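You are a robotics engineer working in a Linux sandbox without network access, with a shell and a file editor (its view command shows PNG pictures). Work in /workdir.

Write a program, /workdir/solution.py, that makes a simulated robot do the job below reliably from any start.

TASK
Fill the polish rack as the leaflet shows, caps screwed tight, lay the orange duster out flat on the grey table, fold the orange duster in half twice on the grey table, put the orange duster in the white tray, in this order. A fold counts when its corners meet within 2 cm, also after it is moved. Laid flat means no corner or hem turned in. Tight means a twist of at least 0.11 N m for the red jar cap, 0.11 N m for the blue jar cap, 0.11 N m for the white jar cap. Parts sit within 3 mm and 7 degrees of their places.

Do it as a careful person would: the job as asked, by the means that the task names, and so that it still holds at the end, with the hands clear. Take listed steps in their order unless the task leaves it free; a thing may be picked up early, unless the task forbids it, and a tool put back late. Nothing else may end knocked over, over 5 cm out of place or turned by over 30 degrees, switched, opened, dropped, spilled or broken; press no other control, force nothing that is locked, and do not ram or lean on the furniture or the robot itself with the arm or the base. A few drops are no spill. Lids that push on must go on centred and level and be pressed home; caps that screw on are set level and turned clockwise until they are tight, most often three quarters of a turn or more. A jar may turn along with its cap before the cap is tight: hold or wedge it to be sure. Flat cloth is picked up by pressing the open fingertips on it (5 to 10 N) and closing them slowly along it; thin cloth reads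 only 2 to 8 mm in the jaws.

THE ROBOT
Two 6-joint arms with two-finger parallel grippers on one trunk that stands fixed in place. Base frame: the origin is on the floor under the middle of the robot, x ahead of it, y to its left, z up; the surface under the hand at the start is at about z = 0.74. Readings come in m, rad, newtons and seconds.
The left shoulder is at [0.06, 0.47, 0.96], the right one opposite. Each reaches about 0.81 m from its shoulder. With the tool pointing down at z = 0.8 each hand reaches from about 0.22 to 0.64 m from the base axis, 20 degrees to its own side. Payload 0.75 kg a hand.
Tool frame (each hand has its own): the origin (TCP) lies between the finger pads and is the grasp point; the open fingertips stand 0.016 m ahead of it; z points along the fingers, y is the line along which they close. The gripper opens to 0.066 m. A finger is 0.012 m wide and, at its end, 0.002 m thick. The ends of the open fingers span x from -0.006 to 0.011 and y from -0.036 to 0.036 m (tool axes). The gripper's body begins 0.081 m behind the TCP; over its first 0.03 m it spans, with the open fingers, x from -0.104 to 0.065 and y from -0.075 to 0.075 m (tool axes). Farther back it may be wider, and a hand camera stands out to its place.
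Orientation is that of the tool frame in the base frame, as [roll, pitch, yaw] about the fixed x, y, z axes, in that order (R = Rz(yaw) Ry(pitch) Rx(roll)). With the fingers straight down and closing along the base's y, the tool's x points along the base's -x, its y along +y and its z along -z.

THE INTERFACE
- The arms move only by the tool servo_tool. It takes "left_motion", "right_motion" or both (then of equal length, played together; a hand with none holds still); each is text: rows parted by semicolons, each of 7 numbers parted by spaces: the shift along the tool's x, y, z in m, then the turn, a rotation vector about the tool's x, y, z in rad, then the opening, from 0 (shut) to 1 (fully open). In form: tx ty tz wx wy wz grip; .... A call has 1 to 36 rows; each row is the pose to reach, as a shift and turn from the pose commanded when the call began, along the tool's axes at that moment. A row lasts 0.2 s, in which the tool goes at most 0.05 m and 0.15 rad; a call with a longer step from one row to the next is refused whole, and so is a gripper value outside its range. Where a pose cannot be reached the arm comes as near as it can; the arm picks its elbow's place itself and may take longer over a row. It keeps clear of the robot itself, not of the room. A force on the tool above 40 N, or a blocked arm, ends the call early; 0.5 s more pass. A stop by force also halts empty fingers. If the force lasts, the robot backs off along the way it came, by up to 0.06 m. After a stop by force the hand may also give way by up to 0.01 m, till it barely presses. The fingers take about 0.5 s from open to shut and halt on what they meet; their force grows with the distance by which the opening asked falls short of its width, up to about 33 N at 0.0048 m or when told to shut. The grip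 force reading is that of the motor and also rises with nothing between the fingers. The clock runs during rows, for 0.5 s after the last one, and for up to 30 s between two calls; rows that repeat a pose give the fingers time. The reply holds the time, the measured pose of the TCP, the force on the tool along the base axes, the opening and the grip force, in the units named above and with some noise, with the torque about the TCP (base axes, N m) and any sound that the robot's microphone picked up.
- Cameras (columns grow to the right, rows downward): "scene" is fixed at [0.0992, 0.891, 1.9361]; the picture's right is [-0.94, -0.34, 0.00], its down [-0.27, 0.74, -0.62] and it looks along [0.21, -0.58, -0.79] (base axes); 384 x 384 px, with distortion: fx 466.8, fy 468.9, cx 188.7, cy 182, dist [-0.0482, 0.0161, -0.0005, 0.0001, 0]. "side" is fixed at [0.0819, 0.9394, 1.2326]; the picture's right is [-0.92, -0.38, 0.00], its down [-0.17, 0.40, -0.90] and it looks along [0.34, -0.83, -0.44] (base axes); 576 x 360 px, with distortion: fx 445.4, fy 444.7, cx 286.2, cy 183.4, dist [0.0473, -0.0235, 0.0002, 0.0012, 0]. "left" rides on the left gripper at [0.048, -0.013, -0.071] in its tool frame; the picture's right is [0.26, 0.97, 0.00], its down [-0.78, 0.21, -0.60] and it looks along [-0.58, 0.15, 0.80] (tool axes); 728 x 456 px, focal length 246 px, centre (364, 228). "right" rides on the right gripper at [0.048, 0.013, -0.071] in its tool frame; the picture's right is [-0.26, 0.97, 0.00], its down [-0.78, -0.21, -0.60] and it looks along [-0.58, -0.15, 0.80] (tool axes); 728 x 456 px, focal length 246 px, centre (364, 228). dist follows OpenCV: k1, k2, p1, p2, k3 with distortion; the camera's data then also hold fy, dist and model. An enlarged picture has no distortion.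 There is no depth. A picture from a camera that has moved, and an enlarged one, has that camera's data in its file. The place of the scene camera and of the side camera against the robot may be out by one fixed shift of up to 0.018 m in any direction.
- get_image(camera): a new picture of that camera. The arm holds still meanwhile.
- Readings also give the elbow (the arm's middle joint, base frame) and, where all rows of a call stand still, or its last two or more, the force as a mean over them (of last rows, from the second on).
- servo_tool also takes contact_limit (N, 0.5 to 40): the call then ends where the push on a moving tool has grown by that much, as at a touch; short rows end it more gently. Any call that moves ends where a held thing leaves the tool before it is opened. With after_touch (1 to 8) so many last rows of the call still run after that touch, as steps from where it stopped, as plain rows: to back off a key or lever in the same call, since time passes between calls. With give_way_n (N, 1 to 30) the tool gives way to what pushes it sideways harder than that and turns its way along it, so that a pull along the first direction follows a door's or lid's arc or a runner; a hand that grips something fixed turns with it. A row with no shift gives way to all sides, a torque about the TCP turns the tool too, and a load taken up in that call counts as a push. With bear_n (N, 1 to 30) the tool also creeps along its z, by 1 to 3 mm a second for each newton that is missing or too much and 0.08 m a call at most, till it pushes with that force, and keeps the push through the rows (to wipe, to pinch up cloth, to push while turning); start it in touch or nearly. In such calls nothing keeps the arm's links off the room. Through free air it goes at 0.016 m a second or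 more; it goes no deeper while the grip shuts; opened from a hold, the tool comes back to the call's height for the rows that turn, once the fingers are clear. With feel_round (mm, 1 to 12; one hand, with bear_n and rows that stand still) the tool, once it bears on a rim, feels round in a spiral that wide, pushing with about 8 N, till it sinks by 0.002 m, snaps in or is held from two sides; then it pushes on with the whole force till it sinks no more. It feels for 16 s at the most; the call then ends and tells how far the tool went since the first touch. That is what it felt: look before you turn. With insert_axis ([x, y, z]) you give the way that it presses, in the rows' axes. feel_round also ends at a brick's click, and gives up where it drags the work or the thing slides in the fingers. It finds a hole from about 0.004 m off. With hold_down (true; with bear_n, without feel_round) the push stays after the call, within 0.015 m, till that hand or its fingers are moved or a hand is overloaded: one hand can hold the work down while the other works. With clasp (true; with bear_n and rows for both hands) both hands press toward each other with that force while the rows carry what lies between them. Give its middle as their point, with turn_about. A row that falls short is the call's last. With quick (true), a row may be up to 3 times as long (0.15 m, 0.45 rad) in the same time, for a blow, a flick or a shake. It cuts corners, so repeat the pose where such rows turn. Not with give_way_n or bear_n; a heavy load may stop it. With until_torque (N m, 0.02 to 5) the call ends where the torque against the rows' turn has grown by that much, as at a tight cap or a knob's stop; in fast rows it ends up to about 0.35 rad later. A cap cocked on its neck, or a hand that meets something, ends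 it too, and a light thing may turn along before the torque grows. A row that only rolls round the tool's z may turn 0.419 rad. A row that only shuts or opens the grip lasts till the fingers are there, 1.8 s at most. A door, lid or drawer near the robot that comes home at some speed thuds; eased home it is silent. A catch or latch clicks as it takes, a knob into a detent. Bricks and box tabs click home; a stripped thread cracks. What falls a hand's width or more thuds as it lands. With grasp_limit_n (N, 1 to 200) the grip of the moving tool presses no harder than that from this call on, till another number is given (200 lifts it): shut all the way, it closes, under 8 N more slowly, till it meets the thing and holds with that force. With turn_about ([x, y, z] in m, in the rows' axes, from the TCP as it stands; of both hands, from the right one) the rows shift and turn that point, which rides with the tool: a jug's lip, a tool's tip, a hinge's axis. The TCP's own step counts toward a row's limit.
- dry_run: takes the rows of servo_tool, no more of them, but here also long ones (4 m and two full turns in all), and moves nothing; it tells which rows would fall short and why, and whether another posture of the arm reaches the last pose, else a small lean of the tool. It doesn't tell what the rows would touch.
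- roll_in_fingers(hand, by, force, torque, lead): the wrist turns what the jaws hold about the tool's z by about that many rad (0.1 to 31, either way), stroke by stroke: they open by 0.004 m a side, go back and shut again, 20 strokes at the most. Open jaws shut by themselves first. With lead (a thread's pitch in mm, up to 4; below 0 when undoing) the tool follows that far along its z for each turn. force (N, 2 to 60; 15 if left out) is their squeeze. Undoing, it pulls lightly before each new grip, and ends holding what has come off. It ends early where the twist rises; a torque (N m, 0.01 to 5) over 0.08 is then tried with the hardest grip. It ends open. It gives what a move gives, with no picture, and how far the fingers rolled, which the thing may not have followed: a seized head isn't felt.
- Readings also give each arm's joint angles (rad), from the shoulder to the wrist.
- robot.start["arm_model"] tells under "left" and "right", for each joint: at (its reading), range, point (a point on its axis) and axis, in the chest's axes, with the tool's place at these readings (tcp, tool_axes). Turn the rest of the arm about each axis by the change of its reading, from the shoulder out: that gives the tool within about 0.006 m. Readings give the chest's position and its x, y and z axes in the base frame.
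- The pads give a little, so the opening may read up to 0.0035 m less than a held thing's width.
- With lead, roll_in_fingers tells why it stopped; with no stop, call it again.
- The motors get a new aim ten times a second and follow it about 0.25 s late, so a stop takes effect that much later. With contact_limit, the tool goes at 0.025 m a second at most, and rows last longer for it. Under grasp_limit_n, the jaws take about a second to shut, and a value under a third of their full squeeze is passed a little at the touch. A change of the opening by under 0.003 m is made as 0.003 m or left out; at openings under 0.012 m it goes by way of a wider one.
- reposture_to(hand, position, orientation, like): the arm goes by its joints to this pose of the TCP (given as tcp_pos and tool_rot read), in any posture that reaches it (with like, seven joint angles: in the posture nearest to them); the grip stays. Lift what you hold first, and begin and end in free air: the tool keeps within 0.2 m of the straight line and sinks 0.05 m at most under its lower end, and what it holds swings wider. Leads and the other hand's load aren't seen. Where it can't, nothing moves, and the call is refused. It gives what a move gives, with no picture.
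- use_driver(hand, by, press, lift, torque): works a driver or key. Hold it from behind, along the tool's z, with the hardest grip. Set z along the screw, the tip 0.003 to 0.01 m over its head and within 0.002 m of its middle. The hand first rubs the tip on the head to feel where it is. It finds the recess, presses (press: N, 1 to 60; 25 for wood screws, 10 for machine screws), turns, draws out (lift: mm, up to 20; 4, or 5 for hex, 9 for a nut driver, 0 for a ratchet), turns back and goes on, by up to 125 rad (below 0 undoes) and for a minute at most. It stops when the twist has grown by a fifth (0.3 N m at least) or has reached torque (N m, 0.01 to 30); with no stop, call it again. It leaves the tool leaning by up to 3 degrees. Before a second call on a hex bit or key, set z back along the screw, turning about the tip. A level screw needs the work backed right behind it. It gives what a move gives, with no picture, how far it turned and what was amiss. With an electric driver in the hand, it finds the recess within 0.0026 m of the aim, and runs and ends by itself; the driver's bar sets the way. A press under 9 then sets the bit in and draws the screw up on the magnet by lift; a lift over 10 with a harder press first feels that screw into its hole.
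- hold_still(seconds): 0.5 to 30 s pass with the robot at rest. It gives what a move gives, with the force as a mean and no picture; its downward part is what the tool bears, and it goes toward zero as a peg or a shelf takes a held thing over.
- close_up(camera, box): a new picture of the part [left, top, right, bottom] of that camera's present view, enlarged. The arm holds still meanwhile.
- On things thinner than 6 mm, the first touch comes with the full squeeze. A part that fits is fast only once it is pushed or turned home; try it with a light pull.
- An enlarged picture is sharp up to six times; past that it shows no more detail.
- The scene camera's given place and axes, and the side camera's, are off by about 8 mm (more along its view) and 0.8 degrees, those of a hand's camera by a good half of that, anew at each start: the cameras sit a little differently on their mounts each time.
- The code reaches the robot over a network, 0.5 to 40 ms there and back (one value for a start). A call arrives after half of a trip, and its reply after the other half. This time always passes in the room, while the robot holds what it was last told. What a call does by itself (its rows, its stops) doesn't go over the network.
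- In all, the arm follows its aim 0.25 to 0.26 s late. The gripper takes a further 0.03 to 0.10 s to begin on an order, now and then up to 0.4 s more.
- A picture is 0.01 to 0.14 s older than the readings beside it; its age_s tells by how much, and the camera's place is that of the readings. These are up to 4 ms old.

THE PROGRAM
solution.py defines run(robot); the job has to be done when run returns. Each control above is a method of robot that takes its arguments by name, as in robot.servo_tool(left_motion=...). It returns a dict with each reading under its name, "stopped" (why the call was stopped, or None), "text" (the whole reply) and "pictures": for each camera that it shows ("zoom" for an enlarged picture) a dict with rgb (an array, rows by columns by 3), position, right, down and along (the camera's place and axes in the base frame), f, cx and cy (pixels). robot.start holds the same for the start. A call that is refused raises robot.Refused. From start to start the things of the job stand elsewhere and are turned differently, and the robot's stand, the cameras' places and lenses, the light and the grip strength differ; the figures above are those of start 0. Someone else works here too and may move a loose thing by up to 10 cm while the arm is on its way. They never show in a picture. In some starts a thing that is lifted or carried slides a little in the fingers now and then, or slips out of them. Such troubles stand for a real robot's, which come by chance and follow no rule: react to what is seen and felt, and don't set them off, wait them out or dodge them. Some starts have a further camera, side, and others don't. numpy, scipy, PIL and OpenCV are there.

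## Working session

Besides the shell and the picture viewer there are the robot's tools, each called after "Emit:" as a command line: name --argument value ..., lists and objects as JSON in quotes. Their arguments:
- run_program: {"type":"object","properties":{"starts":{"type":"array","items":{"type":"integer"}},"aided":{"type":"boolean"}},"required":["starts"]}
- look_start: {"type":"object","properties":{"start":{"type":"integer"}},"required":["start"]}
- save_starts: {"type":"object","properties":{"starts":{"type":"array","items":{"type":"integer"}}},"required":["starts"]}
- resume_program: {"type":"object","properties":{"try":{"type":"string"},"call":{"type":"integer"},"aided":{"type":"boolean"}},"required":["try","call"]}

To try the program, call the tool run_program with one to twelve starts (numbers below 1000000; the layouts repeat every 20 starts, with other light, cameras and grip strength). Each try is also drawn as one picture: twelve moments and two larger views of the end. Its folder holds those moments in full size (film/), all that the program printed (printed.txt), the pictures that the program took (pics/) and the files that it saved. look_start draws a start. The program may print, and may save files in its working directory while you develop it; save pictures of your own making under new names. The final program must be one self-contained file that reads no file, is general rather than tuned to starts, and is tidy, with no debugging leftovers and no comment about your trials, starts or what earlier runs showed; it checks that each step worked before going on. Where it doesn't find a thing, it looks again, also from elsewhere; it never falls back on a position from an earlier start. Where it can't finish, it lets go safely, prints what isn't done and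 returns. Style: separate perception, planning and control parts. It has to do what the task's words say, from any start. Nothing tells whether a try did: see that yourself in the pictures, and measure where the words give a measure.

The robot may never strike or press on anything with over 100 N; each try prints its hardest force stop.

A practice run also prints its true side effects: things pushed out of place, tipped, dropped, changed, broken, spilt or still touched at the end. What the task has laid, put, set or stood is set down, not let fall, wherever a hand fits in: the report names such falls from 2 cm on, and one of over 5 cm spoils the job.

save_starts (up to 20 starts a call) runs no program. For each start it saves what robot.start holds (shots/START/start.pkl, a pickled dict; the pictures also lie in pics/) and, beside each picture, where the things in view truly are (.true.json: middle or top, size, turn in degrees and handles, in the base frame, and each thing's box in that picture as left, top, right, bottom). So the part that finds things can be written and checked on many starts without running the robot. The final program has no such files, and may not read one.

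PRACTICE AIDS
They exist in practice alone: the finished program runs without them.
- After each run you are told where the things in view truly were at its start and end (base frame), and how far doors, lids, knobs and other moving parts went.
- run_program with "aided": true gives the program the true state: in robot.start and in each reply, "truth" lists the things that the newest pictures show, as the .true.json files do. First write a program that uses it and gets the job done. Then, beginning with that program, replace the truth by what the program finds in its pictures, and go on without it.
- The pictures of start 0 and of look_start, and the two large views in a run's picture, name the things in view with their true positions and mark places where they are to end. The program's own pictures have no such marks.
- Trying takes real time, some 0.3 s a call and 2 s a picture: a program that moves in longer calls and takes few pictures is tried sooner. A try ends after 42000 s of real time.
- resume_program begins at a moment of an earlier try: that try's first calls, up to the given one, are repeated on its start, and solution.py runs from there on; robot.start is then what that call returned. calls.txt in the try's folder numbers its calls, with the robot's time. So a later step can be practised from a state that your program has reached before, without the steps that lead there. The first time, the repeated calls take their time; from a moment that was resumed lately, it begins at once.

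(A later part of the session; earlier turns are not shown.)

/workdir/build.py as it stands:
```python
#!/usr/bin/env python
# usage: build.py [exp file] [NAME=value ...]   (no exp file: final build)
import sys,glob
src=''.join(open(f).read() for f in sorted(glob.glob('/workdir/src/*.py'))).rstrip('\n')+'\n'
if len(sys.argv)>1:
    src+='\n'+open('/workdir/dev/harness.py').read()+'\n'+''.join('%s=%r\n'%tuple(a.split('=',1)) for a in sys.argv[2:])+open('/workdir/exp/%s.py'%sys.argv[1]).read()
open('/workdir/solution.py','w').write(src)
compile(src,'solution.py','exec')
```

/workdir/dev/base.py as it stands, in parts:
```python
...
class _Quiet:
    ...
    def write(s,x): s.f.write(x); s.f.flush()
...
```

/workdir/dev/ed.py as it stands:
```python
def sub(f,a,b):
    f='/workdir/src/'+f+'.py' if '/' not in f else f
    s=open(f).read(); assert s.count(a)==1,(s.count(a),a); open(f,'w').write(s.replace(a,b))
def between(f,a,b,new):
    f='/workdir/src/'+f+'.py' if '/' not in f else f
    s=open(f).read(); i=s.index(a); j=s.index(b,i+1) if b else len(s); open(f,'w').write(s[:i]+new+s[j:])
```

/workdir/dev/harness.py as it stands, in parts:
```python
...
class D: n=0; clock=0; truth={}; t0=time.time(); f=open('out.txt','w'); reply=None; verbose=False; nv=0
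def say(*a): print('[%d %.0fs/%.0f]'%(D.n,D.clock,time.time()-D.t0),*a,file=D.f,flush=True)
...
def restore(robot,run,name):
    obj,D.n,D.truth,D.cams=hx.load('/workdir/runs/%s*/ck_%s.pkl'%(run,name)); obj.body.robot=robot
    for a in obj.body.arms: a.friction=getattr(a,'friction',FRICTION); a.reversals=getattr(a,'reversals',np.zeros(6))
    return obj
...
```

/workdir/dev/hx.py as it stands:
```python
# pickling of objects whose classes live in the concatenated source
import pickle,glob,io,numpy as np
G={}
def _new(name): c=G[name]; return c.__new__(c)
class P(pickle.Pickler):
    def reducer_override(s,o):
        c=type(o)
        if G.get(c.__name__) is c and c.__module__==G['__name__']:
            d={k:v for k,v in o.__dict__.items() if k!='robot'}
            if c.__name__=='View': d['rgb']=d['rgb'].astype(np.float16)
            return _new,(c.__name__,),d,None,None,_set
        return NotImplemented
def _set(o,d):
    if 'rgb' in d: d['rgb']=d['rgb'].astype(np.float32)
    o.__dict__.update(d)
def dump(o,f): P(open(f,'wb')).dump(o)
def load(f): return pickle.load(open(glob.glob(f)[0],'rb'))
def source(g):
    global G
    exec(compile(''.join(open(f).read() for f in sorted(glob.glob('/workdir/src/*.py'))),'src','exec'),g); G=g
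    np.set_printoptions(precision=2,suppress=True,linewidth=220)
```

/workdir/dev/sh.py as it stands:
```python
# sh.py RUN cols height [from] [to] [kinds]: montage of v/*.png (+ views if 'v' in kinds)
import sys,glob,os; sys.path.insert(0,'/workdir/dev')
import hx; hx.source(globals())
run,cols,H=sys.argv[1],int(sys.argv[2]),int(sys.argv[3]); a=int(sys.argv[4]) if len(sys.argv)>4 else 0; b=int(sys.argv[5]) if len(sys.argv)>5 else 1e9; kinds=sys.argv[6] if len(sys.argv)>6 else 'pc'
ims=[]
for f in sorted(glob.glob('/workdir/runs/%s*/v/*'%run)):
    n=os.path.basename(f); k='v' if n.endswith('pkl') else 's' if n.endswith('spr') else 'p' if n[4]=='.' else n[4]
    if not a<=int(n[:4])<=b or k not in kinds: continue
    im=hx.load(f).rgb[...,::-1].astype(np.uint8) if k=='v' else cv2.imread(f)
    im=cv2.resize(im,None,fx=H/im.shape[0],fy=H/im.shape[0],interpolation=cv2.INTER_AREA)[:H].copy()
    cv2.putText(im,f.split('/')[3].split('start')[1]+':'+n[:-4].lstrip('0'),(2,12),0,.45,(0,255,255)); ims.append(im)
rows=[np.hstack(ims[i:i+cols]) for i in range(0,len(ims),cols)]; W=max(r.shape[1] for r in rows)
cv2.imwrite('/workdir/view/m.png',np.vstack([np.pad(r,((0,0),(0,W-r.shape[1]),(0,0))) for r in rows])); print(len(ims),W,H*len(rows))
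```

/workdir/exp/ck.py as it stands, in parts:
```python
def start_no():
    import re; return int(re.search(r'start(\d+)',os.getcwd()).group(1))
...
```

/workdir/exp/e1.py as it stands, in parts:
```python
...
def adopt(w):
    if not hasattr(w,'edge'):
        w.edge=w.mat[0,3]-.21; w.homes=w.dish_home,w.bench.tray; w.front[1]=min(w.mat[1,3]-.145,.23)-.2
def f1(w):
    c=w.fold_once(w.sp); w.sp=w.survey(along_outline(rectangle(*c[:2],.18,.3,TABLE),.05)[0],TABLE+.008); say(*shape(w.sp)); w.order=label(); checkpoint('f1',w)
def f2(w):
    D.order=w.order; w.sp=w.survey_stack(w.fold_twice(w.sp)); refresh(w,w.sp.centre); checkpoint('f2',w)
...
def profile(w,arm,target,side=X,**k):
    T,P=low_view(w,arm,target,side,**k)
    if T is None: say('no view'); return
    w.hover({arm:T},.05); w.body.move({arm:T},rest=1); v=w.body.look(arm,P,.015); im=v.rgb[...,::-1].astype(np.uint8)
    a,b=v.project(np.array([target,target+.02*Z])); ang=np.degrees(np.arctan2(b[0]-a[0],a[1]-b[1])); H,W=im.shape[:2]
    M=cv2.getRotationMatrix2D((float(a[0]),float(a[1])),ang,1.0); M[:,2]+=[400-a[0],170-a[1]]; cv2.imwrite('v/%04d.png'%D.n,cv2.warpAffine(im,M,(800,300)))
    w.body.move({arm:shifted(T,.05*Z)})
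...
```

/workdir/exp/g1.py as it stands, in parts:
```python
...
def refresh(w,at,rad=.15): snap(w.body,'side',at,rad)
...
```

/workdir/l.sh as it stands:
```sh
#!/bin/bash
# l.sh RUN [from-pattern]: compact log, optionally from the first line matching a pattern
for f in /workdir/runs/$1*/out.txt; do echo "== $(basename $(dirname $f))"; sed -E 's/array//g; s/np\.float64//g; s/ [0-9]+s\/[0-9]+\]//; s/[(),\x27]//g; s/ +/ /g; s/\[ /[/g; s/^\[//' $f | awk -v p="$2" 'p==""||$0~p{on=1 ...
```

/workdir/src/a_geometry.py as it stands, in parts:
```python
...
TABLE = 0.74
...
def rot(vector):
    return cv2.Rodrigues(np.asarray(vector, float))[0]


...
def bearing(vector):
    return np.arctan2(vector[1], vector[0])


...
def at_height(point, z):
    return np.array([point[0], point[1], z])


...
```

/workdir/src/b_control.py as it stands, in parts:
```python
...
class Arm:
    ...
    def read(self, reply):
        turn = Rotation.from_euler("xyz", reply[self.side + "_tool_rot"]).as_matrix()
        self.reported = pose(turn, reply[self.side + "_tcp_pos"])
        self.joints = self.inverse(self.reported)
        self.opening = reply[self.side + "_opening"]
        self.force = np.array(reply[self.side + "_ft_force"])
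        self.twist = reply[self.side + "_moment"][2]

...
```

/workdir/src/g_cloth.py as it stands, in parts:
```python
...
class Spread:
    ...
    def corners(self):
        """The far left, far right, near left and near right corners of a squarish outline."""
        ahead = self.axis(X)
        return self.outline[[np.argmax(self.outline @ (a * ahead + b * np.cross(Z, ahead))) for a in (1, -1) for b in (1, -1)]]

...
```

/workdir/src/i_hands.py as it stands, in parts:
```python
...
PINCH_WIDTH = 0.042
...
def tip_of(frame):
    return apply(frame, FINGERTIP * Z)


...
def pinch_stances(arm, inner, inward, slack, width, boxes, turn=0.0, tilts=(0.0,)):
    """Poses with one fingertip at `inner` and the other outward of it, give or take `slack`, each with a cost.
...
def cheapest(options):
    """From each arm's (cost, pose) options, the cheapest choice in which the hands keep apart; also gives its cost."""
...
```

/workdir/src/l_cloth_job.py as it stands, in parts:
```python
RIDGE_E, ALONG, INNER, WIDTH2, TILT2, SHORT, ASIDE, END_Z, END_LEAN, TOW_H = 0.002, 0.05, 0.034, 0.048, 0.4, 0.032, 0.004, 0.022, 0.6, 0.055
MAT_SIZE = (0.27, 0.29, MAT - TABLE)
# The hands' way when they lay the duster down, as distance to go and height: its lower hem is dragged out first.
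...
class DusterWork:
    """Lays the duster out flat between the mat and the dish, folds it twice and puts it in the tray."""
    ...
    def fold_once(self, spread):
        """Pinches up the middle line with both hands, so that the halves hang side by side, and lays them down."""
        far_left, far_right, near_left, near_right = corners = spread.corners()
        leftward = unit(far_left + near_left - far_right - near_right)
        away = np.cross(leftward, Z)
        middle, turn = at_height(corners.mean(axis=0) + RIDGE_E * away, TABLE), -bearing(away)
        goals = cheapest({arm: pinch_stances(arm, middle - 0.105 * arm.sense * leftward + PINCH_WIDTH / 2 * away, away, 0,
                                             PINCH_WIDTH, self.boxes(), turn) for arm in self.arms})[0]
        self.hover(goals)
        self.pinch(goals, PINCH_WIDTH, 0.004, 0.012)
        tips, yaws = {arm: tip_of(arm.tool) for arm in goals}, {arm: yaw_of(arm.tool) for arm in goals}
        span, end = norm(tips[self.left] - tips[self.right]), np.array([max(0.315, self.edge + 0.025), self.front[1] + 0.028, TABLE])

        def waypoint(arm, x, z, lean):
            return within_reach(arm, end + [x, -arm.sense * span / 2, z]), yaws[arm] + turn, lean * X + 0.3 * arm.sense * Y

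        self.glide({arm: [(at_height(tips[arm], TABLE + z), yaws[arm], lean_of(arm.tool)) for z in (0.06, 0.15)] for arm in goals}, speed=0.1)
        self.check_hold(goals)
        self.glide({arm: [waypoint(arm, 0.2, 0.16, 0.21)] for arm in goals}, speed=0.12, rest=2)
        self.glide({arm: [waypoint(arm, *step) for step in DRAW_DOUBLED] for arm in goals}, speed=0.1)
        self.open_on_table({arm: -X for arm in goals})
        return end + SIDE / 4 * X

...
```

View /workdir/view/m.png

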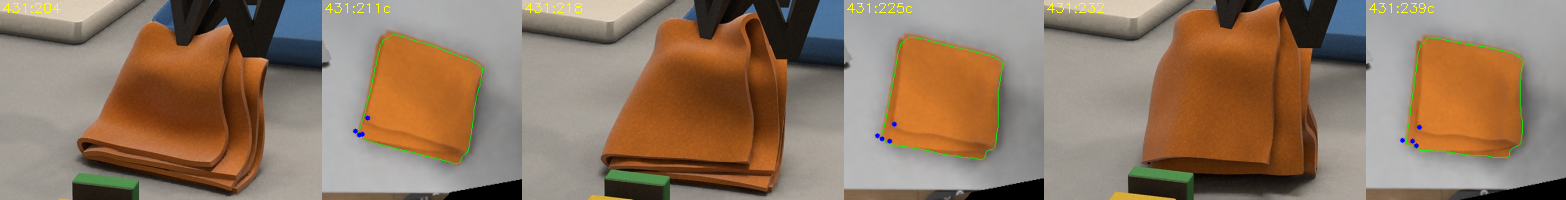

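```bash
cd /workdir
python - <<'EOF'
exec(open('/workdir/dev/ed.py').read())
f='/workdir/src/l_cloth_job.py'; s=open(f).read()
s=s.replace("END_LEAN, TOW_H = ","END_LEAN, TOW_H, SKEW = ").replace("0.6, 0.055\n","0.6, 0.055, 0.25\n")
s=s.replace("""        middle, turn = at_height(corners.mean(axis=0) + RIDGE_E * away, TABLE), -bearing(away)
        goals = cheapest({arm: pinch_stances(arm, middle - 0.105 * arm.sense * leftward + PINCH_WIDTH / 2 * away, away, 0,
""","""        closing = rot(-SKEW * Z) @ away
        middle, turn = at_height(corners.mean(axis=0) + RIDGE_E * away, TABLE), -bearing(closing)
        goals = cheapest({arm: pinch_stances(arm, middle - 0.105 * arm.sense * leftward + PINCH_WIDTH / 2 * closing, closing, 0,
""")
open(f,'w').write(s)
EOF
cat > exp/d11.py <<'EOF'
exec(open('/workdir/exp/e1.py').read())
_p=DusterWork.pinch
def _pp(w,G,*a):
    _p(w,G,*a)
    if len(G)==1: t=tip_of(w.right.tool); refresh(w,t+.01*Z,.09); C=C4()[D.order]; say('B',I(C[3]-t),'T',I(C[2]-t),'a',I(C[1]-C[0]))
DusterWork.pinch=_pp
def look2(w):
    FL,FR,NL,NR=w.sp.corners(); profile(w,w.right,at_height((FL+FR)/2,TABLE+.008),X-Y)
def main(robot):
    w=restore(robot,'047_start%d'%start_no(),'flat'); adopt(w); f1(w); f2(w); look2(w)
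EOF
./build.py d11
```

```text
(no output)
```

Emit:
resume_program --try "047_start431" --call 150 --aided true

```text
start 431: the program ran to its end; ended at 481 s after 42 calls; force stops 0; side effects: wash tub was pushed out of place; picture: runs/086_start431/film.png
truly, at the start (base frame, m): coarse compound jar middle [0.485, 0.348, 0.773], turned -90.0 degrees; fine compound jar middle [0.485, 0.286, 0.773], turned -90.0 degrees; finish compound jar middle [0.356, 0.437, 0.77], turned 83.0 degrees; rough sanding block middle [0.45, 0.193, 0.774], turned -90.0 degrees; smooth sanding block middle [0.45, 0.239, 0.774], turned -90.0 degrees; red jar cap middle [0.415, 0.286, 0.753], turned 90.0 degrees; blue jar cap middle [0.415, 0.41, 0.753], turned 90.0 degrees; white jar cap middle [0.415, 0.348, 0.753], turned 90.0 degrees; orange duster middle [0.405, -0.29, 0.764], its own corners [[0.418, -0.272, 0.747], [0.478, -0.351, 0.75], [0.454, -0.255, 0.789], [0.313, -0.179, 0.782]], 32% lying open; grey table top [0.648, -0.005, 0.74], turned -90.0 degrees; linen tray top [0.695, -0.361, 0.744], turned -99.0 degrees; blue dish middle [0.432, -0.297, 0.755], turned -90.0 degrees; hard rubber board middle [0.51, 0.305, 0.743], turned -90.0 degrees; beech polish rack middle [0.58, 0.305, 0.759], turned -90.0 degrees; white tray middle [0.695, -0.361, 0.752], turned -99.0 degrees
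truly, at the end (base frame, m): coarse compound jar middle [0.485, 0.348, 0.773], turned -90.0 degrees; fine compound jar middle [0.485, 0.286, 0.773], turned -90.0 degrees; finish compound jar middle [0.356, 0.437, 0.77], turned 83.0 degrees; rough sanding block middle [0.45, 0.193, 0.774], turned -90.0 degrees; smooth sanding block middle [0.45, 0.239, 0.774], turned -90.0 degrees; red jar cap middle [0.415, 0.286, 0.753], turned 90.0 degrees; blue jar cap middle [0.415, 0.41, 0.753], turned 90.0 degrees; white jar cap middle [0.415, 0.348, 0.753], turned 90.0 degrees; orange duster middle [0.385, -0.098, 0.752], its own corners [[0.45, -0.032, 0.743], [0.449, -0.026, 0.748], [0.447, -0.034, 0.756], [0.444, -0.046, 0.767]], 28% lying open; grey table top [0.648, -0.005, 0.74], turned -90.0 degrees; linen tray top [0.695, -0.361, 0.744], turned -99.0 degrees; blue dish middle [0.431, -0.355, 0.755], turned -91.0 degrees; white tray middle [0.695, -0.361, 0.752], turned -99.0 degrees; polish leaflet middle [0.875, -0.005, 0.873], turned -90.0 degrees
```

```bash
cd /workdir && ./l.sh 086 | grep -vE "survey|hold" | cut -c1-150 && python dev/sh.py 086 3 220
```

```text
== 086_start431
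156 pinch [y-110 l12>-110 2.7 y70 l17>70 3.9]
161 end [y-91 l25>-30 15 2.3 y89 l19>66 14 3.5]
163 fold_once FOLD1 top-bottom LR [[-1 7 6] [3 5 12]]
167 spans [131 130 274 261 300 295] a0.503
167 checkpoint f1 at call 167
172 pinch [y-0 l23>90 8.2]
173 B [52 -12 1] T [59 -5 12] a [-2 7 6]
177 far_left_corner [10 1] 89.1
179 end [y-1 l21>-78 23 6.2]
186 OFFS stack out [6 -2 -14] side [-1 -3 -6] z [0 5 13 24] MAX 28 21 top 0.768
187 checkpoint f2 at call 187
5 941 440
```

View /workdir/view/m.png

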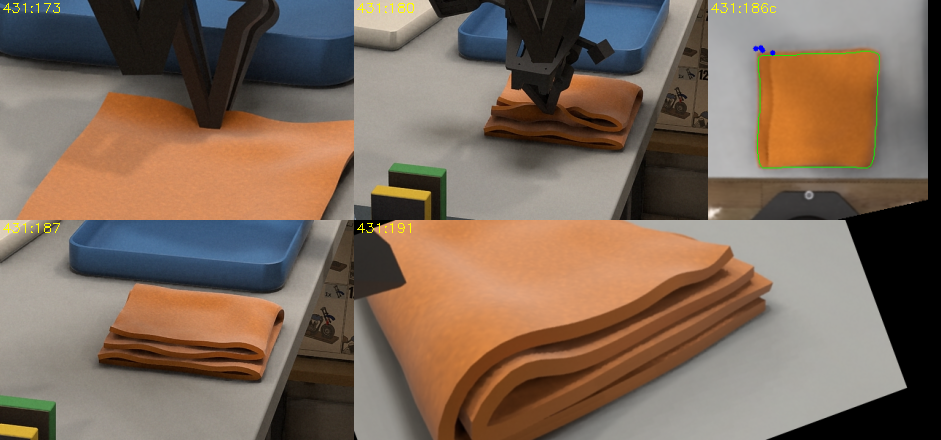

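```bash
cd /workdir && wc -l src/*.py && cat build.py && cat src/l_cloth_job.py
```

```text
   126 src/a_geometry.py
   269 src/b_control.py
   293 src/c_views.py
    71 src/d_rack.py
   157 src/e_parts.py
    39 src/f_table.py
   128 src/g_cloth.py
    75 src/h_plan.py
   123 src/i_grips.py
   121 src/i_hands.py
    82 src/j_job.py
   271 src/k_rack_job.py
   381 src/l_cloth_job.py
  2136 total
#!/usr/bin/env python
# usage: build.py [exp file] [NAME=value ...]   (no exp file: final build)
import sys,glob
src=''.join(open(f).read() for f in sorted(glob.glob('/workdir/src/*.py'))).rstrip('\n')+'\n'
if len(sys.argv)>1:
    src+='\n'+open('/workdir/dev/harness.py').read()+'\n'+''.join('%s=%r\n'%tuple(a.split('=',1)) for a in sys.argv[2:])+open('/workdir/exp/%s.py'%sys.argv[1]).read()
open('/workdir/solution.py','w').write(src)
compile(src,'solution.py','exec')
RIDGE_E, ALONG, INNER, WIDTH2, TILT2, SHORT, ASIDE, END_Z, END_LEAN, TOW_H, SKEW = 0.002, 0.05, 0.034, 0.048, 0.4, 0.032, 0.004, 0.022, 0.6, 0.055, 0.25
MAT_SIZE = (0.27, 0.29, MAT - TABLE)
# The hands' way when they lay the duster down, as distance to go and height: its lower hem is dragged out first.
DRAW = [(0.275, 0.235), (0.235, 0.215), (0.19, 0.19), (0.15, 0.15), (0.11, 0.11), (0.075, 0.075), (0.04, 0.04), (0.0, 0.016)]
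# The same for the duster that hangs from its middle line, with the hands' lean.
DRAW_DOUBLED = [(0.2, 0.146, 0.21), (0.16, 0.124, 0.32), (0.11, 0.096, 0.42), (0.07, 0.071, 0.56), (0.035, 0.043, 0.7), (0.0, 0.016, 0.7)]


class DusterWork:
    """Lays the duster out flat between the mat and the dish, folds it twice and puts it in the tray."""

    def __init__(self, bench):
        self.bench, self.body = bench, bench.body
        self.left, self.right = self.arms = bench.body.arms
        self.mat = self.edge = self.front = self.homes = self.trail = None

    def boxes(self):
        placed = [(self.bench.rack, RACK_SIZE), (self.bench.rack @ pose(position=POCKET_X * X), (0.046, 0.245, 0.068)),
                  (self.mat, MAT_SIZE), (self.bench.dish, DISH.size), (self.bench.tray, TRAY.size)]
        return [box for box in placed if box[0] is not None]

    def zone(self):
        return along_outline(rectangle(self.front[0] + SIDE / 2, self.front[1], 0.32, 0.3, TABLE), 0.05)[0]

    def free_corner(self):
        """Where the table's near edge meets the line of the mat's right edge."""
        for side, aside in itertools.product((None, X, -Y), (0.23, 0.3)):
            start = at_height(self.bench.rack[:3, 3], TABLE) - [0.13, aside - 0.04, 0]
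            view = self.bench.view_of(self.left, start + rectangle(-0.06, 0.02, 0.24, 0.2, 0), side)
            runs = [bare_run(view, start, direction) for direction in (-X, Y)]
            if None not in runs and 0.05 < runs[0] < 0.3 and runs[1] < aside - 0.04:
                return start + [-runs[0], runs[1], 0]
        raise Setback("the free part of the table was not found")

    def slide(self, pattern, frame, goal):
        """Takes the dish or the tray by its right wall and slides it to a goal; returns where it then stands."""
        for _ in range(3):
            ahead = heading(wrap(bearing(frame[:3, 0]), 2 * np.pi / pattern.turns))
            turn = wrap(bearing(goal[:3, 0]) - bearing(ahead), 2 * np.pi / pattern.turns)
            if norm((goal - frame)[:2, 3]) < 0.018 and abs(turn) < 0.09:
                break
            motion = pose(rot(turn * Z), at_height(goal[:3, 3] - rot(turn * Z) @ frame[:3, 3], 0))
            inward = np.cross(Z, ahead)
            inner = at_height(frame[:3, 3] - (pattern.size[1] / 2 - 0.018) * inward - 0.06 * ahead, TABLE + 0.011)
            options = pinch_stances(self.right, inner, inward, 0, 0.032, [], turn)
            hold = min(options, key=lambda option: option[0] + 9 * (not usable(self.right, motion @ option[1], [])))[1]
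            self.hover({self.right: hold}, 0.06, 0.032)
            self.body.move({self.right: hold}, speed=0.06, rest=1)
            self.body.set_grip([self.right], 0, grasp_limit_n=25)
            self.body.move({self.right: shifted(hold, 0.004 * Z)}, speed=0.03, pressing=True)
            self.body.move({self.right: shifted(motion @ hold, 0.004 * Z)}, speed=0.06, turn_rate=0.25, pressing=True)
            self.body.move({self.right: motion @ hold}, speed=0.03, rest=1, pressing=True)
            self.body.set_grip([self.right], 0.024)
            self.withdraw({self.right: UPRIGHT})
            frame = self.bench.locate(pattern, goal[:3, 3])
        return frame

    def make_room(self):
        """Finds the place for the duster, and slides the dish aside if that is too narrow."""
        self.edge, mat_side = self.free_corner()[:2]
        self.mat = pose(position=[self.edge + 0.21, mat_side + MAT_SIZE[1] / 2, TABLE])
        self.bench.dish = self.bench.locate(DISH, self.bench.dish[:3, 3])
        self.bench.tray = self.bench.locate(TRAY, [self.edge + 0.39, mat_side - 0.52, TABLE])
        self.homes = self.bench.dish, self.bench.tray
        left_side = min(mat_side, 0.23)
        x, y = self.bench.dish[:2, 3]
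        if apply(self.bench.dish, DISH.box())[:, 1].max() > left_side - 0.375:
            aside = pose(position=[min(x, self.edge + 0.135), left_side - 0.4 - DISH.size[1] / 2, TABLE])
            self.bench.dish = self.slide(DISH, self.bench.dish, aside)
        y = left_side - 0.2
        farthest = min(arm.shoulder[0] + np.sqrt(0.67 ** 2 - (abs(y - arm.shoulder[1]) - SIDE / 2) ** 2) for arm in self.arms)
        self.front = np.array([max(self.edge + 0.03, min(0.33, farthest - SIDE)), y, TABLE])

    def put_back(self):
        """Slides the tray and the dish to where they stood."""
        dish, tray = self.homes
        self.bench.tray = self.slide(TRAY, self.bench.locate(TRAY, self.bench.tray[:3, 3]), tray)
        self.bench.dish = self.slide(DISH, self.bench.locate(DISH, self.bench.dish[:3, 3]), dish)
        if max(norm((frame - home)[:2, 3]) for frame, home in zip((self.bench.dish, self.bench.tray), self.homes)) > 0.04:
            raise Setback("the dish or the tray is not back in its place")

    def survey(self, points=None, z=TABLE + THICKNESS):
        """The duster's outline, from views of both hands, until all of it has been seen."""
        points, views = self.zone() if points is None else points, []
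        for arm in [self.right, self.left] * 3:
            if norm((np.mean(points, axis=0) - arm.shoulder)[:2]) < 0.78:
                views.append(self.bench.view_of(arm, points))
            spread = Spread(views, z) if views else None
            if spread is None or spread.area < 0.1 * SIDE ** 2:
                points = along_outline(rectangle(self.front[0] + 0.2, 0.25 * arm.sense, 0.4, 0.5, TABLE), 0.06)[0]
            elif len(views) > 1 and not len(spread.unseen):
                return spread
            else:
                points = np.vstack([spread.unseen[::3], spread.outline[::100 if len(spread.unseen) else 20]])
        if spread.area < 0.1 * SIDE ** 2:
            raise Setback("the duster was not found")
        return spread

    def glide(self, ways, **options):
        """Takes the fingertips through waypoints, each a point with a yaw and the lean that is wished there."""
        paths = {arm: [] for arm in ways}
        for waypoints in zip(*ways.values()):
            options_now = {arm: stances(arm, *waypoint, self.boxes(), 60 if len(ways) > 1 else 1)
                           for arm, waypoint in zip(ways, waypoints)}
            for arm, frame in cheapest(options_now)[0].items():
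                paths[arm].append(frame)
        for _ in range(3):
            stopped = self.body.follow(paths, **options)
            if not stopped:
                return
            if "left the tool" not in stopped:
                break
            self.check_hold(ways)
            passed = np.argmin([norm(frame[:3, 3] - arm.tool[:3, 3]) for frame in paths[arm]])
            paths = {arm: frames[passed:] for arm, frames in paths.items()}
        raise Setback("a move with the duster was cut short")

    def withdraw(self, aways):
        """Takes the hands up and a little to the side."""
        self.glide({arm: [(tip_of(arm.tool) + step, yaw_of(arm.tool), lean_of(arm.tool))
                          for step in (0.015 * away + 0.02 * Z, 0.025 * away + 0.08 * Z)] for arm, away in aways.items()}, speed=0.12)

    def hover(self, goals, height=0.06, opening=FULL_OPENING):
        others = {arm: parking(arm) for arm in self.arms if arm not in goals}
        self.body.move({arm: shifted(frame, height * Z) for arm, frame in goals.items()} | others, grip=opening / FULL_OPENING)

    def pinch(self, goals, width, depth, thickest):
        """Presses the open fingertips down and closes them slowly along the cloth."""
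        goals = {arm: shifted(frame, (TABLE - apply(frame, [[0, y, FINGERTIP] for y in (-width / 2, width / 2)])[:, 2].min()) * Z)
                 for arm, frame in goals.items()}
        self.body.move({arm: shifted(frame, 0.03 * Z) for arm, frame in goals.items()}, speed=0.1, grip=width / FULL_OPENING)
        self.body.move({arm: shifted(frame, 0.012 * Z) for arm, frame in goals.items()}, speed=0.08, rest=1)
        for arm, frame in goals.items():
            self.body.line_up(arm, FINGERTIP * Z, tip_of(frame), -Z, 0.0015)
        self.body.move({arm: shifted(frame, -depth * Z) for arm, frame in goals.items()}, speed=0.05, rest=1, pressing=True)
        closing = [[0, 0, 0, 0, 0, 0, gap / FULL_OPENING] for gap in [*np.arange(width - 0.008, 0.012, -0.008), 0, 0]]
        if self.body.servo({arm: closing for arm in goals}, grasp_limit_n=FULL_FORCE)["stopped"]:
            self.body.set_grip(list(goals), 0)
        self.check_hold(goals, thickest)

    def check_hold(self, arms, thickest=0.03):
        for arm in arms:
            if not 0.0012 < arm.opening < thickest:
                raise Setback(f"the {arm.side} hand has no good hold of the duster")

    def let_go(self):
        """Lowers what the hands hold onto the table, opens them and lifts them clear."""
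        holding = [arm for arm in self.arms if arm.grip == 0 and arm.opening > 0.0012 and tip_of(arm.tool)[2] > TABLE + 0.05]
        with contextlib.suppress(Setback):
            if holding:
                self.glide({arm: [(within_reach(arm, at_height(tip_of(arm.tool), TABLE + 0.045)), yaw_of(arm.tool), lean_of(arm.tool))]
                            for arm in holding}, speed=0.1)
        self.body.set_grip(self.arms, 0.045)
        for arm in self.arms:
            with contextlib.suppress(Setback):
                if tip_of(arm.tool)[2] < TABLE + 0.08:
                    self.withdraw({arm: -0.5 * arm.sense * Y})

    def draw_out(self, arm):
        """Lifts the duster by the hand that holds it, and lays it down in a line that runs away from the robot."""
        yaw = yaw_of(arm.tool)

        def over(x, z):
            return within_reach(arm, self.front + [x + 0.01, arm.sense * (0.08 - 0.55 * x), z]), yaw, UPRIGHT

        self.glide({arm: [(at_height(tip_of(arm.tool), TABLE + height), yaw, UPRIGHT) for height in (0.2, 0.38)]})
        self.check_hold([arm])
        self.glide({arm: [over(0.03, 0.38)]}, rest=2)
        self.glide({arm: [over(*step) for step in ((0.05, 0.3), (0.1, 0.22), (0.15, 0.14), (0.21, 0.07), (0.26, 0.035))]}, speed=0.15)
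        self.body.set_grip([arm], 0.035)
        self.withdraw({arm: UPRIGHT})

    def take_from(self, box, attempt):
        """Takes the duster out of the dish or the tray, if it lies there; later attempts reach deeper, nearer its middle."""
        heap = Spread([self.bench.view_of(self.right, apply(box, DISH.box(0.04)))], TABLE + 0.03)
        if heap.area < 0.05 * SIDE ** 2 or np.abs(apply(inv(box), heap.centre)[:2]).max() > 0.11:
            return False
        outward = heap.outline[np.argmax(norm(heap.outline - heap.centre))] - heap.centre
        local = np.clip(apply(inv(box), heap.centre + 0.4 * 0.6 ** attempt * outward), -0.062, 0.062)
        tip = at_height(apply(box, local), TABLE + max(0.005, 0.011 - 0.003 * attempt))
        goals = cheapest({self.right: pinch_stances(self.right, tip, np.cross(outward, Z), 0.8, 0, self.boxes()[:2])})[0]
        self.hover(goals, 0.09, 0.05)
        self.body.move(goals, speed=0.06, pressing=True)
        self.body.set_grip([self.right], 0, 4, grasp_limit_n=FULL_FORCE)
        self.check_hold(goals)
        self.draw_out(self.right)
        return True

    def take_by_one_hand(self, spread):
        """Pinches the likeliest corner in reach, or else the duster's middle, and draws the duster out from there."""
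        indices, likeness = spread.tips()
        handles = [spread.handle(index, True) for index in indices[np.argsort(-likeness)][:3]] + [(at_height(spread.centre, TABLE), Y, 1.5)]
        for handle in handles:
            arm = min(self.arms, key=lambda arm: norm(arm.shoulder - handle[0]))
            try:
                goals = cheapest({arm: pinch_stances(arm, *handle, PINCH_WIDTH, self.boxes(), 0, (0, 0.15))})[0]
            except Setback:
                continue
            self.hover(goals)
            self.pinch(goals, PINCH_WIDTH, 0.005, 0.04)
            return self.draw_out(arm)
        raise Setback("the duster lies out of reach")

    def lay_by_hem(self, goals, length, offset):
        """Lifts the duster by a hem in both hands, lets it hang out, and draws it onto the table toward the robot."""
        self.hover(goals)
        self.pinch(goals, PINCH_WIDTH, 0.005, 0.014)
        tips, yaws = {arm: tip_of(arm.tool) for arm in goals}, {arm: yaw_of(arm.tool) for arm in goals}
        span, middle = tips[self.left] - tips[self.right], sum(tips.values()) / 2
        turn, height = wrap(np.pi / 2 - bearing(span)), 0.29 if abs(offset) < 0.01 else 0.33
        twists = {arm: wrap(np.pi / 2 - yaws[arm] - turn, np.pi) + 0.2 * arm.sense for arm in goals}

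        def waypoint(arm, centre, share=1.0, landing=0.0):
            gap = norm(span) + min(1, 3 * share) * max(0, length - norm(span))
            toward = arm.sense * heading(bearing(span) + share * turn)
            lean = (0.35 * share + 4 * max(0, 0.21 - gap)) * toward
            return (centre - gap / 2 * toward, yaws[arm] + share * turn + (share + landing) / 2 * twists[arm],
                    lean + landing * (0.65 * heading(0.2 * arm.sense) - 0.35 * toward))

        end = self.front + [0.014, offset, 0]
        run = min(within_reach(arm, waypoint(arm, end + [0.3, 0, height])[0])[0] for arm in goals) - end[0]
        top = end + [run, 0, height]
        lift = [(middle + (top - middle) * [share ** 2, share ** 2, np.sin(share * np.pi / 2)], share) for share in np.arange(1, 8) / 7]
        self.glide({arm: [waypoint(arm, *step) for step in lift] for arm in goals}, speed=0.15, rest=3)
        self.check_hold(goals)
        draw = [(end + [x * run / 0.3, 0, z], 1, min(1, 1.15 - 4 * x)) for x, z in DRAW]
        self.glide({arm: [waypoint(arm, *step) for step in draw] for arm in goals}, speed=0.12)
        self.open_on_table({arm: -heading(0.2 * arm.sense) for arm in goals})

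    def open_on_table(self, aways):
        """Opens the hands that have laid a hem down, and draws them back over it."""
        self.body.move({arm: shifted(arm.tool, 0.004 * Z) for arm in aways}, speed=0.02, grip=0.035 / FULL_OPENING, rest=2)
        self.withdraw(aways)

    def lies_ready(self, spread):
        """Whether the duster lies flat on the bare table, and near enough to its place for both hands."""
        return (spread.is_rectangle(SIDE, SIDE, 0.011) and abs(bearing(spread.axis(X))) < 0.4
                and clearance(spread.outline, self.boxes()) > 0.004 and spread.outline[:, 0].min() > self.edge
                and norm((spread.centre - self.front - SIDE / 2 * X)[:2]) < 0.055)

    def spread_out(self):
        """Takes the duster from where it is and lays it out again and again, until it is flat."""
        boxes, takes, failed = [self.bench.dish], 0, False
        for attempt in range(20):
            try:
                if boxes and self.take_from(boxes[0], takes):
                    takes = 0
                boxes = []
                spread = self.survey()
                if self.lies_ready(spread):
                    return spread
                boxes = [box for box in (self.bench.dish, self.bench.tray) if np.abs(apply(inv(box), spread.centre)[:2]).max() < 0.1]
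                plan = not boxes and not failed and plan_hem_pinch(self.arms, spread, self.boxes())
                if plan:
                    self.lay_by_hem(*plan)
                elif not boxes:
                    self.take_by_one_hand(spread)
                failed = False
            except Setback as setback:
                print(f"Trying again, as {setback}.")
                takes, failed = takes + bool(boxes), not failed
                self.let_go()
        raise Setback("the duster would not lie flat")

    def fold_once(self, spread):
        """Pinches up the middle line with both hands, so that the halves hang side by side, and lays them down."""
        far_left, far_right, near_left, near_right = corners = spread.corners()
        leftward = unit(far_left + near_left - far_right - near_right)
        away = np.cross(leftward, Z)
        closing = rot(-SKEW * Z) @ away
        middle, turn = at_height(corners.mean(axis=0) + RIDGE_E * away, TABLE), -bearing(closing)
        goals = cheapest({arm: pinch_stances(arm, middle - 0.105 * arm.sense * leftward + PINCH_WIDTH / 2 * closing, closing, 0,
                                             PINCH_WIDTH, self.boxes(), turn) for arm in self.arms})[0]
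        self.hover(goals)
        self.pinch(goals, PINCH_WIDTH, 0.004, 0.012)
        tips, yaws = {arm: tip_of(arm.tool) for arm in goals}, {arm: yaw_of(arm.tool) for arm in goals}
        span, end = norm(tips[self.left] - tips[self.right]), np.array([max(0.315, self.edge + 0.025), self.front[1] + 0.028, TABLE])

        def waypoint(arm, x, z, lean):
            return within_reach(arm, end + [x, -arm.sense * span / 2, z]), yaws[arm] + turn, lean * X + 0.3 * arm.sense * Y

        self.glide({arm: [(at_height(tips[arm], TABLE + z), yaws[arm], lean_of(arm.tool)) for z in (0.06, 0.15)] for arm in goals}, speed=0.1)
        self.check_hold(goals)
        self.glide({arm: [waypoint(arm, 0.2, 0.16, 0.21)] for arm in goals}, speed=0.12, rest=2)
        self.glide({arm: [waypoint(arm, *step) for step in DRAW_DOUBLED] for arm in goals}, speed=0.1)
        self.open_on_table({arm: -X for arm in goals})
        return end + SIDE / 4 * X

    def far_left_corner(self, expected):
        """The far left corner of the folded duster and the way its far hem runs, as the left hand sees them."""
        around = expected + rectangle(-0.06, -0.02, 0.2, 0.14, 0)
        for side in (Y, None):
            self.body.move({self.left: vantage(self.left, around, side)}, grip=1, rest=1)
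            end = Spread([self.body.look(self.left)], TABLE + 0.007).left_end(expected)
            if end is not None:
                self.body.move({self.left: parking(self.left)})
                return end
        raise Setback("the left end of the duster is not where it was")

    def fold_twice(self, strip):
        """Pinches the right end, draws the duster toward that arm's side, and takes this end over to the other one."""
        arm, (far_left, far_right, near_left, near_right) = self.right, strip.corners()
        way = unit(far_left + near_left - far_right - near_right)
        hem = strip.edge(far_right + ALONG * np.cross(Z, way), way)
        goals = cheapest({arm: pinch_stances(arm, at_height(hem + INNER * way, TABLE), way, 0, WIDTH2, self.boxes(), 0,
                                             (TILT2, 0.3, 0.2))})[0]
        self.hover(goals)
        self.pinch(goals, WIDTH2, 0.004, 0.009)
        tip, yaw, lean = tip_of(arm.tool), yaw_of(arm.tool), lean_of(arm.tool)
        room = strip.centre[1] - apply(self.bench.dish, DISH.box())[:, 1].max()
        back = np.clip(room - 0.065, 0, 0.16) * way
        self.glide({arm: [(tip + step, yaw, lean) for step in (0.04 * Z, 0.065 * Z - 0.4 * back, 0.08 * Z - back + 0.03 * way)]}, speed=0.1, rest=1)
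        self.check_hold(goals)
        corner, onward = self.far_left_corner(far_left - back)
        start, end = tip - back, at_height(corner + (ALONG + ASIDE) * np.cross(Z, onward) - SHORT * onward, TABLE + END_Z)
        turn = wrap(bearing(onward) - bearing(way))

        def waypoint(share):
            rise = 0.1 * (np.sin(np.pi * share) if share < 0.5 else 2 * np.sqrt(share * (1 - share)))
            return start + share * (end - start) + rise * Z, yaw + share * turn, (1 - share) * lean - share * END_LEAN * onward

        self.glide({arm: [waypoint(share) for share in (0.3, 0.45, 0.6, 0.7, 0.8, 0.9, 0.96)]}, speed=0.11)
        self.check_hold(goals)
        self.glide({arm: [waypoint(1)]}, speed=0.06)
        self.open_on_table({arm: onward})
        self.trail = np.cross(onward, Z)
        return corner - SIDE / 4 * (onward + self.trail)

    def shove(self, stack, turn, place):
        """Presses the open fingertips lightly on the folded duster, turns it and slides it to a place."""
        arm, start, end = self.right, at_height(stack.centre, TABLE + 0.011), at_height(place, TABLE + 0.011)
        way = [(start + share ** 2 * (end - start), arm.bearing_to(end) - turn * max(0, 1 - 1.8 * share), UPRIGHT) for share in np.linspace(0, 1, 8)]
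        goals = cheapest({arm: stances(arm, *way[0], self.boxes(), 1)})[0]
        self.hover(goals, 0.05, 0.05)
        self.body.move({arm: shifted(goals[arm], 0.013 * Z)}, speed=0.08, rest=1)
        self.body.move(goals, speed=0.03, rest=1, pressing=True)
        self.glide({arm: way[1:]}, speed=0.08, pressing=True)
        self.withdraw({arm: UPRIGHT})

    def tow(self, stack):
        """Lifts the duster by the crease of its first fold and draws it over the tray's left wall, so that it never hangs."""
        arm, tray = self.right, self.bench.tray
        crease = stack.edge(stack.centre - SIDE / 4 * self.trail, self.trail)
        goals = cheapest({arm: pinch_stances(arm, at_height(crease + 0.039 * self.trail, TABLE + 0.02), self.trail, 0, 0.05,
                                             self.boxes(), 0, (0.7, 0.6, 0.5))})[0]
        self.hover(goals)
        self.pinch(goals, 0.05, 0.002, 0.02)
        tip, yaw = at_height(tip_of(arm.tool), TABLE), yaw_of(arm.tool)
        ahead = heading(wrap(bearing(tray[:3, 0]), np.pi / 2))
        back = np.cross(Z, ahead)
        lane, turn = at_height(tray[:3, 3] - 0.015 * ahead, TABLE), wrap(bearing(back) - bearing(self.trail))
        steps = [(0.107, TOW_H), (0.05, TOW_H), (0.0, TOW_H - 0.008), (-0.045, 0.038), (-0.065, 0.03)]
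        way = [(lane + y * back + z * Z, yaw + turn, 0.7 * back) for y, z in steps if y < (tip - lane) @ back]
        self.glide({arm: [(tip + 0.04 * Z, yaw, 0.7 * self.trail), *way]}, speed=0.08)
        self.check_hold(goals)
        self.open_on_table({arm: -back})
        self.trail = back

    def survey_stack(self, place, z=TABLE):
        stack = self.survey(along_outline(rectangle(*place[:2], 0.2, 0.2, z), 0.04)[0], z + 3 * THICKNESS)
        self.trail = stack.axis(self.trail)
        return stack

    def put_away(self, stack):
        dish_far = apply(self.bench.dish, DISH.box())[:, 0].max()
        near = pose(rot(-0.1 * Z), [dish_far + 0.132, self.bench.dish[1, 3], TABLE])
        self.bench.tray = self.slide(TRAY, self.bench.locate(TRAY, self.bench.tray[:3, 3]), near)
        place = self.bench.tray[:3, 3] + [-0.04, 0.265, 0]
        place[0] = min(place[0], self.right.shoulder[0] + np.sqrt(0.645 ** 2 - (place[1] - self.right.shoulder[1]) ** 2))
        for _ in range(4):
            turn, off = wrap(np.pi / 2 - 0.1 - bearing(self.trail)), norm((stack.centre - place)[:2])
            if abs(turn) < 0.2 and off < 0.02:
                break
            self.shove(stack, turn, place)
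            trail, self.trail = self.trail, rot(turn * Z) @ self.trail
            stack = self.survey_stack(place)
            if off > 0.1 and norm((stack.centre - place)[:2]) > 0.8 * off:
                self.trail = stack.axis(trail)
        self.tow(stack)
        self.bench.tray = self.bench.locate(TRAY, self.bench.tray[:3, 3])
        return self.survey_stack(self.bench.tray[:3, 3], TABLE + 0.004)
```

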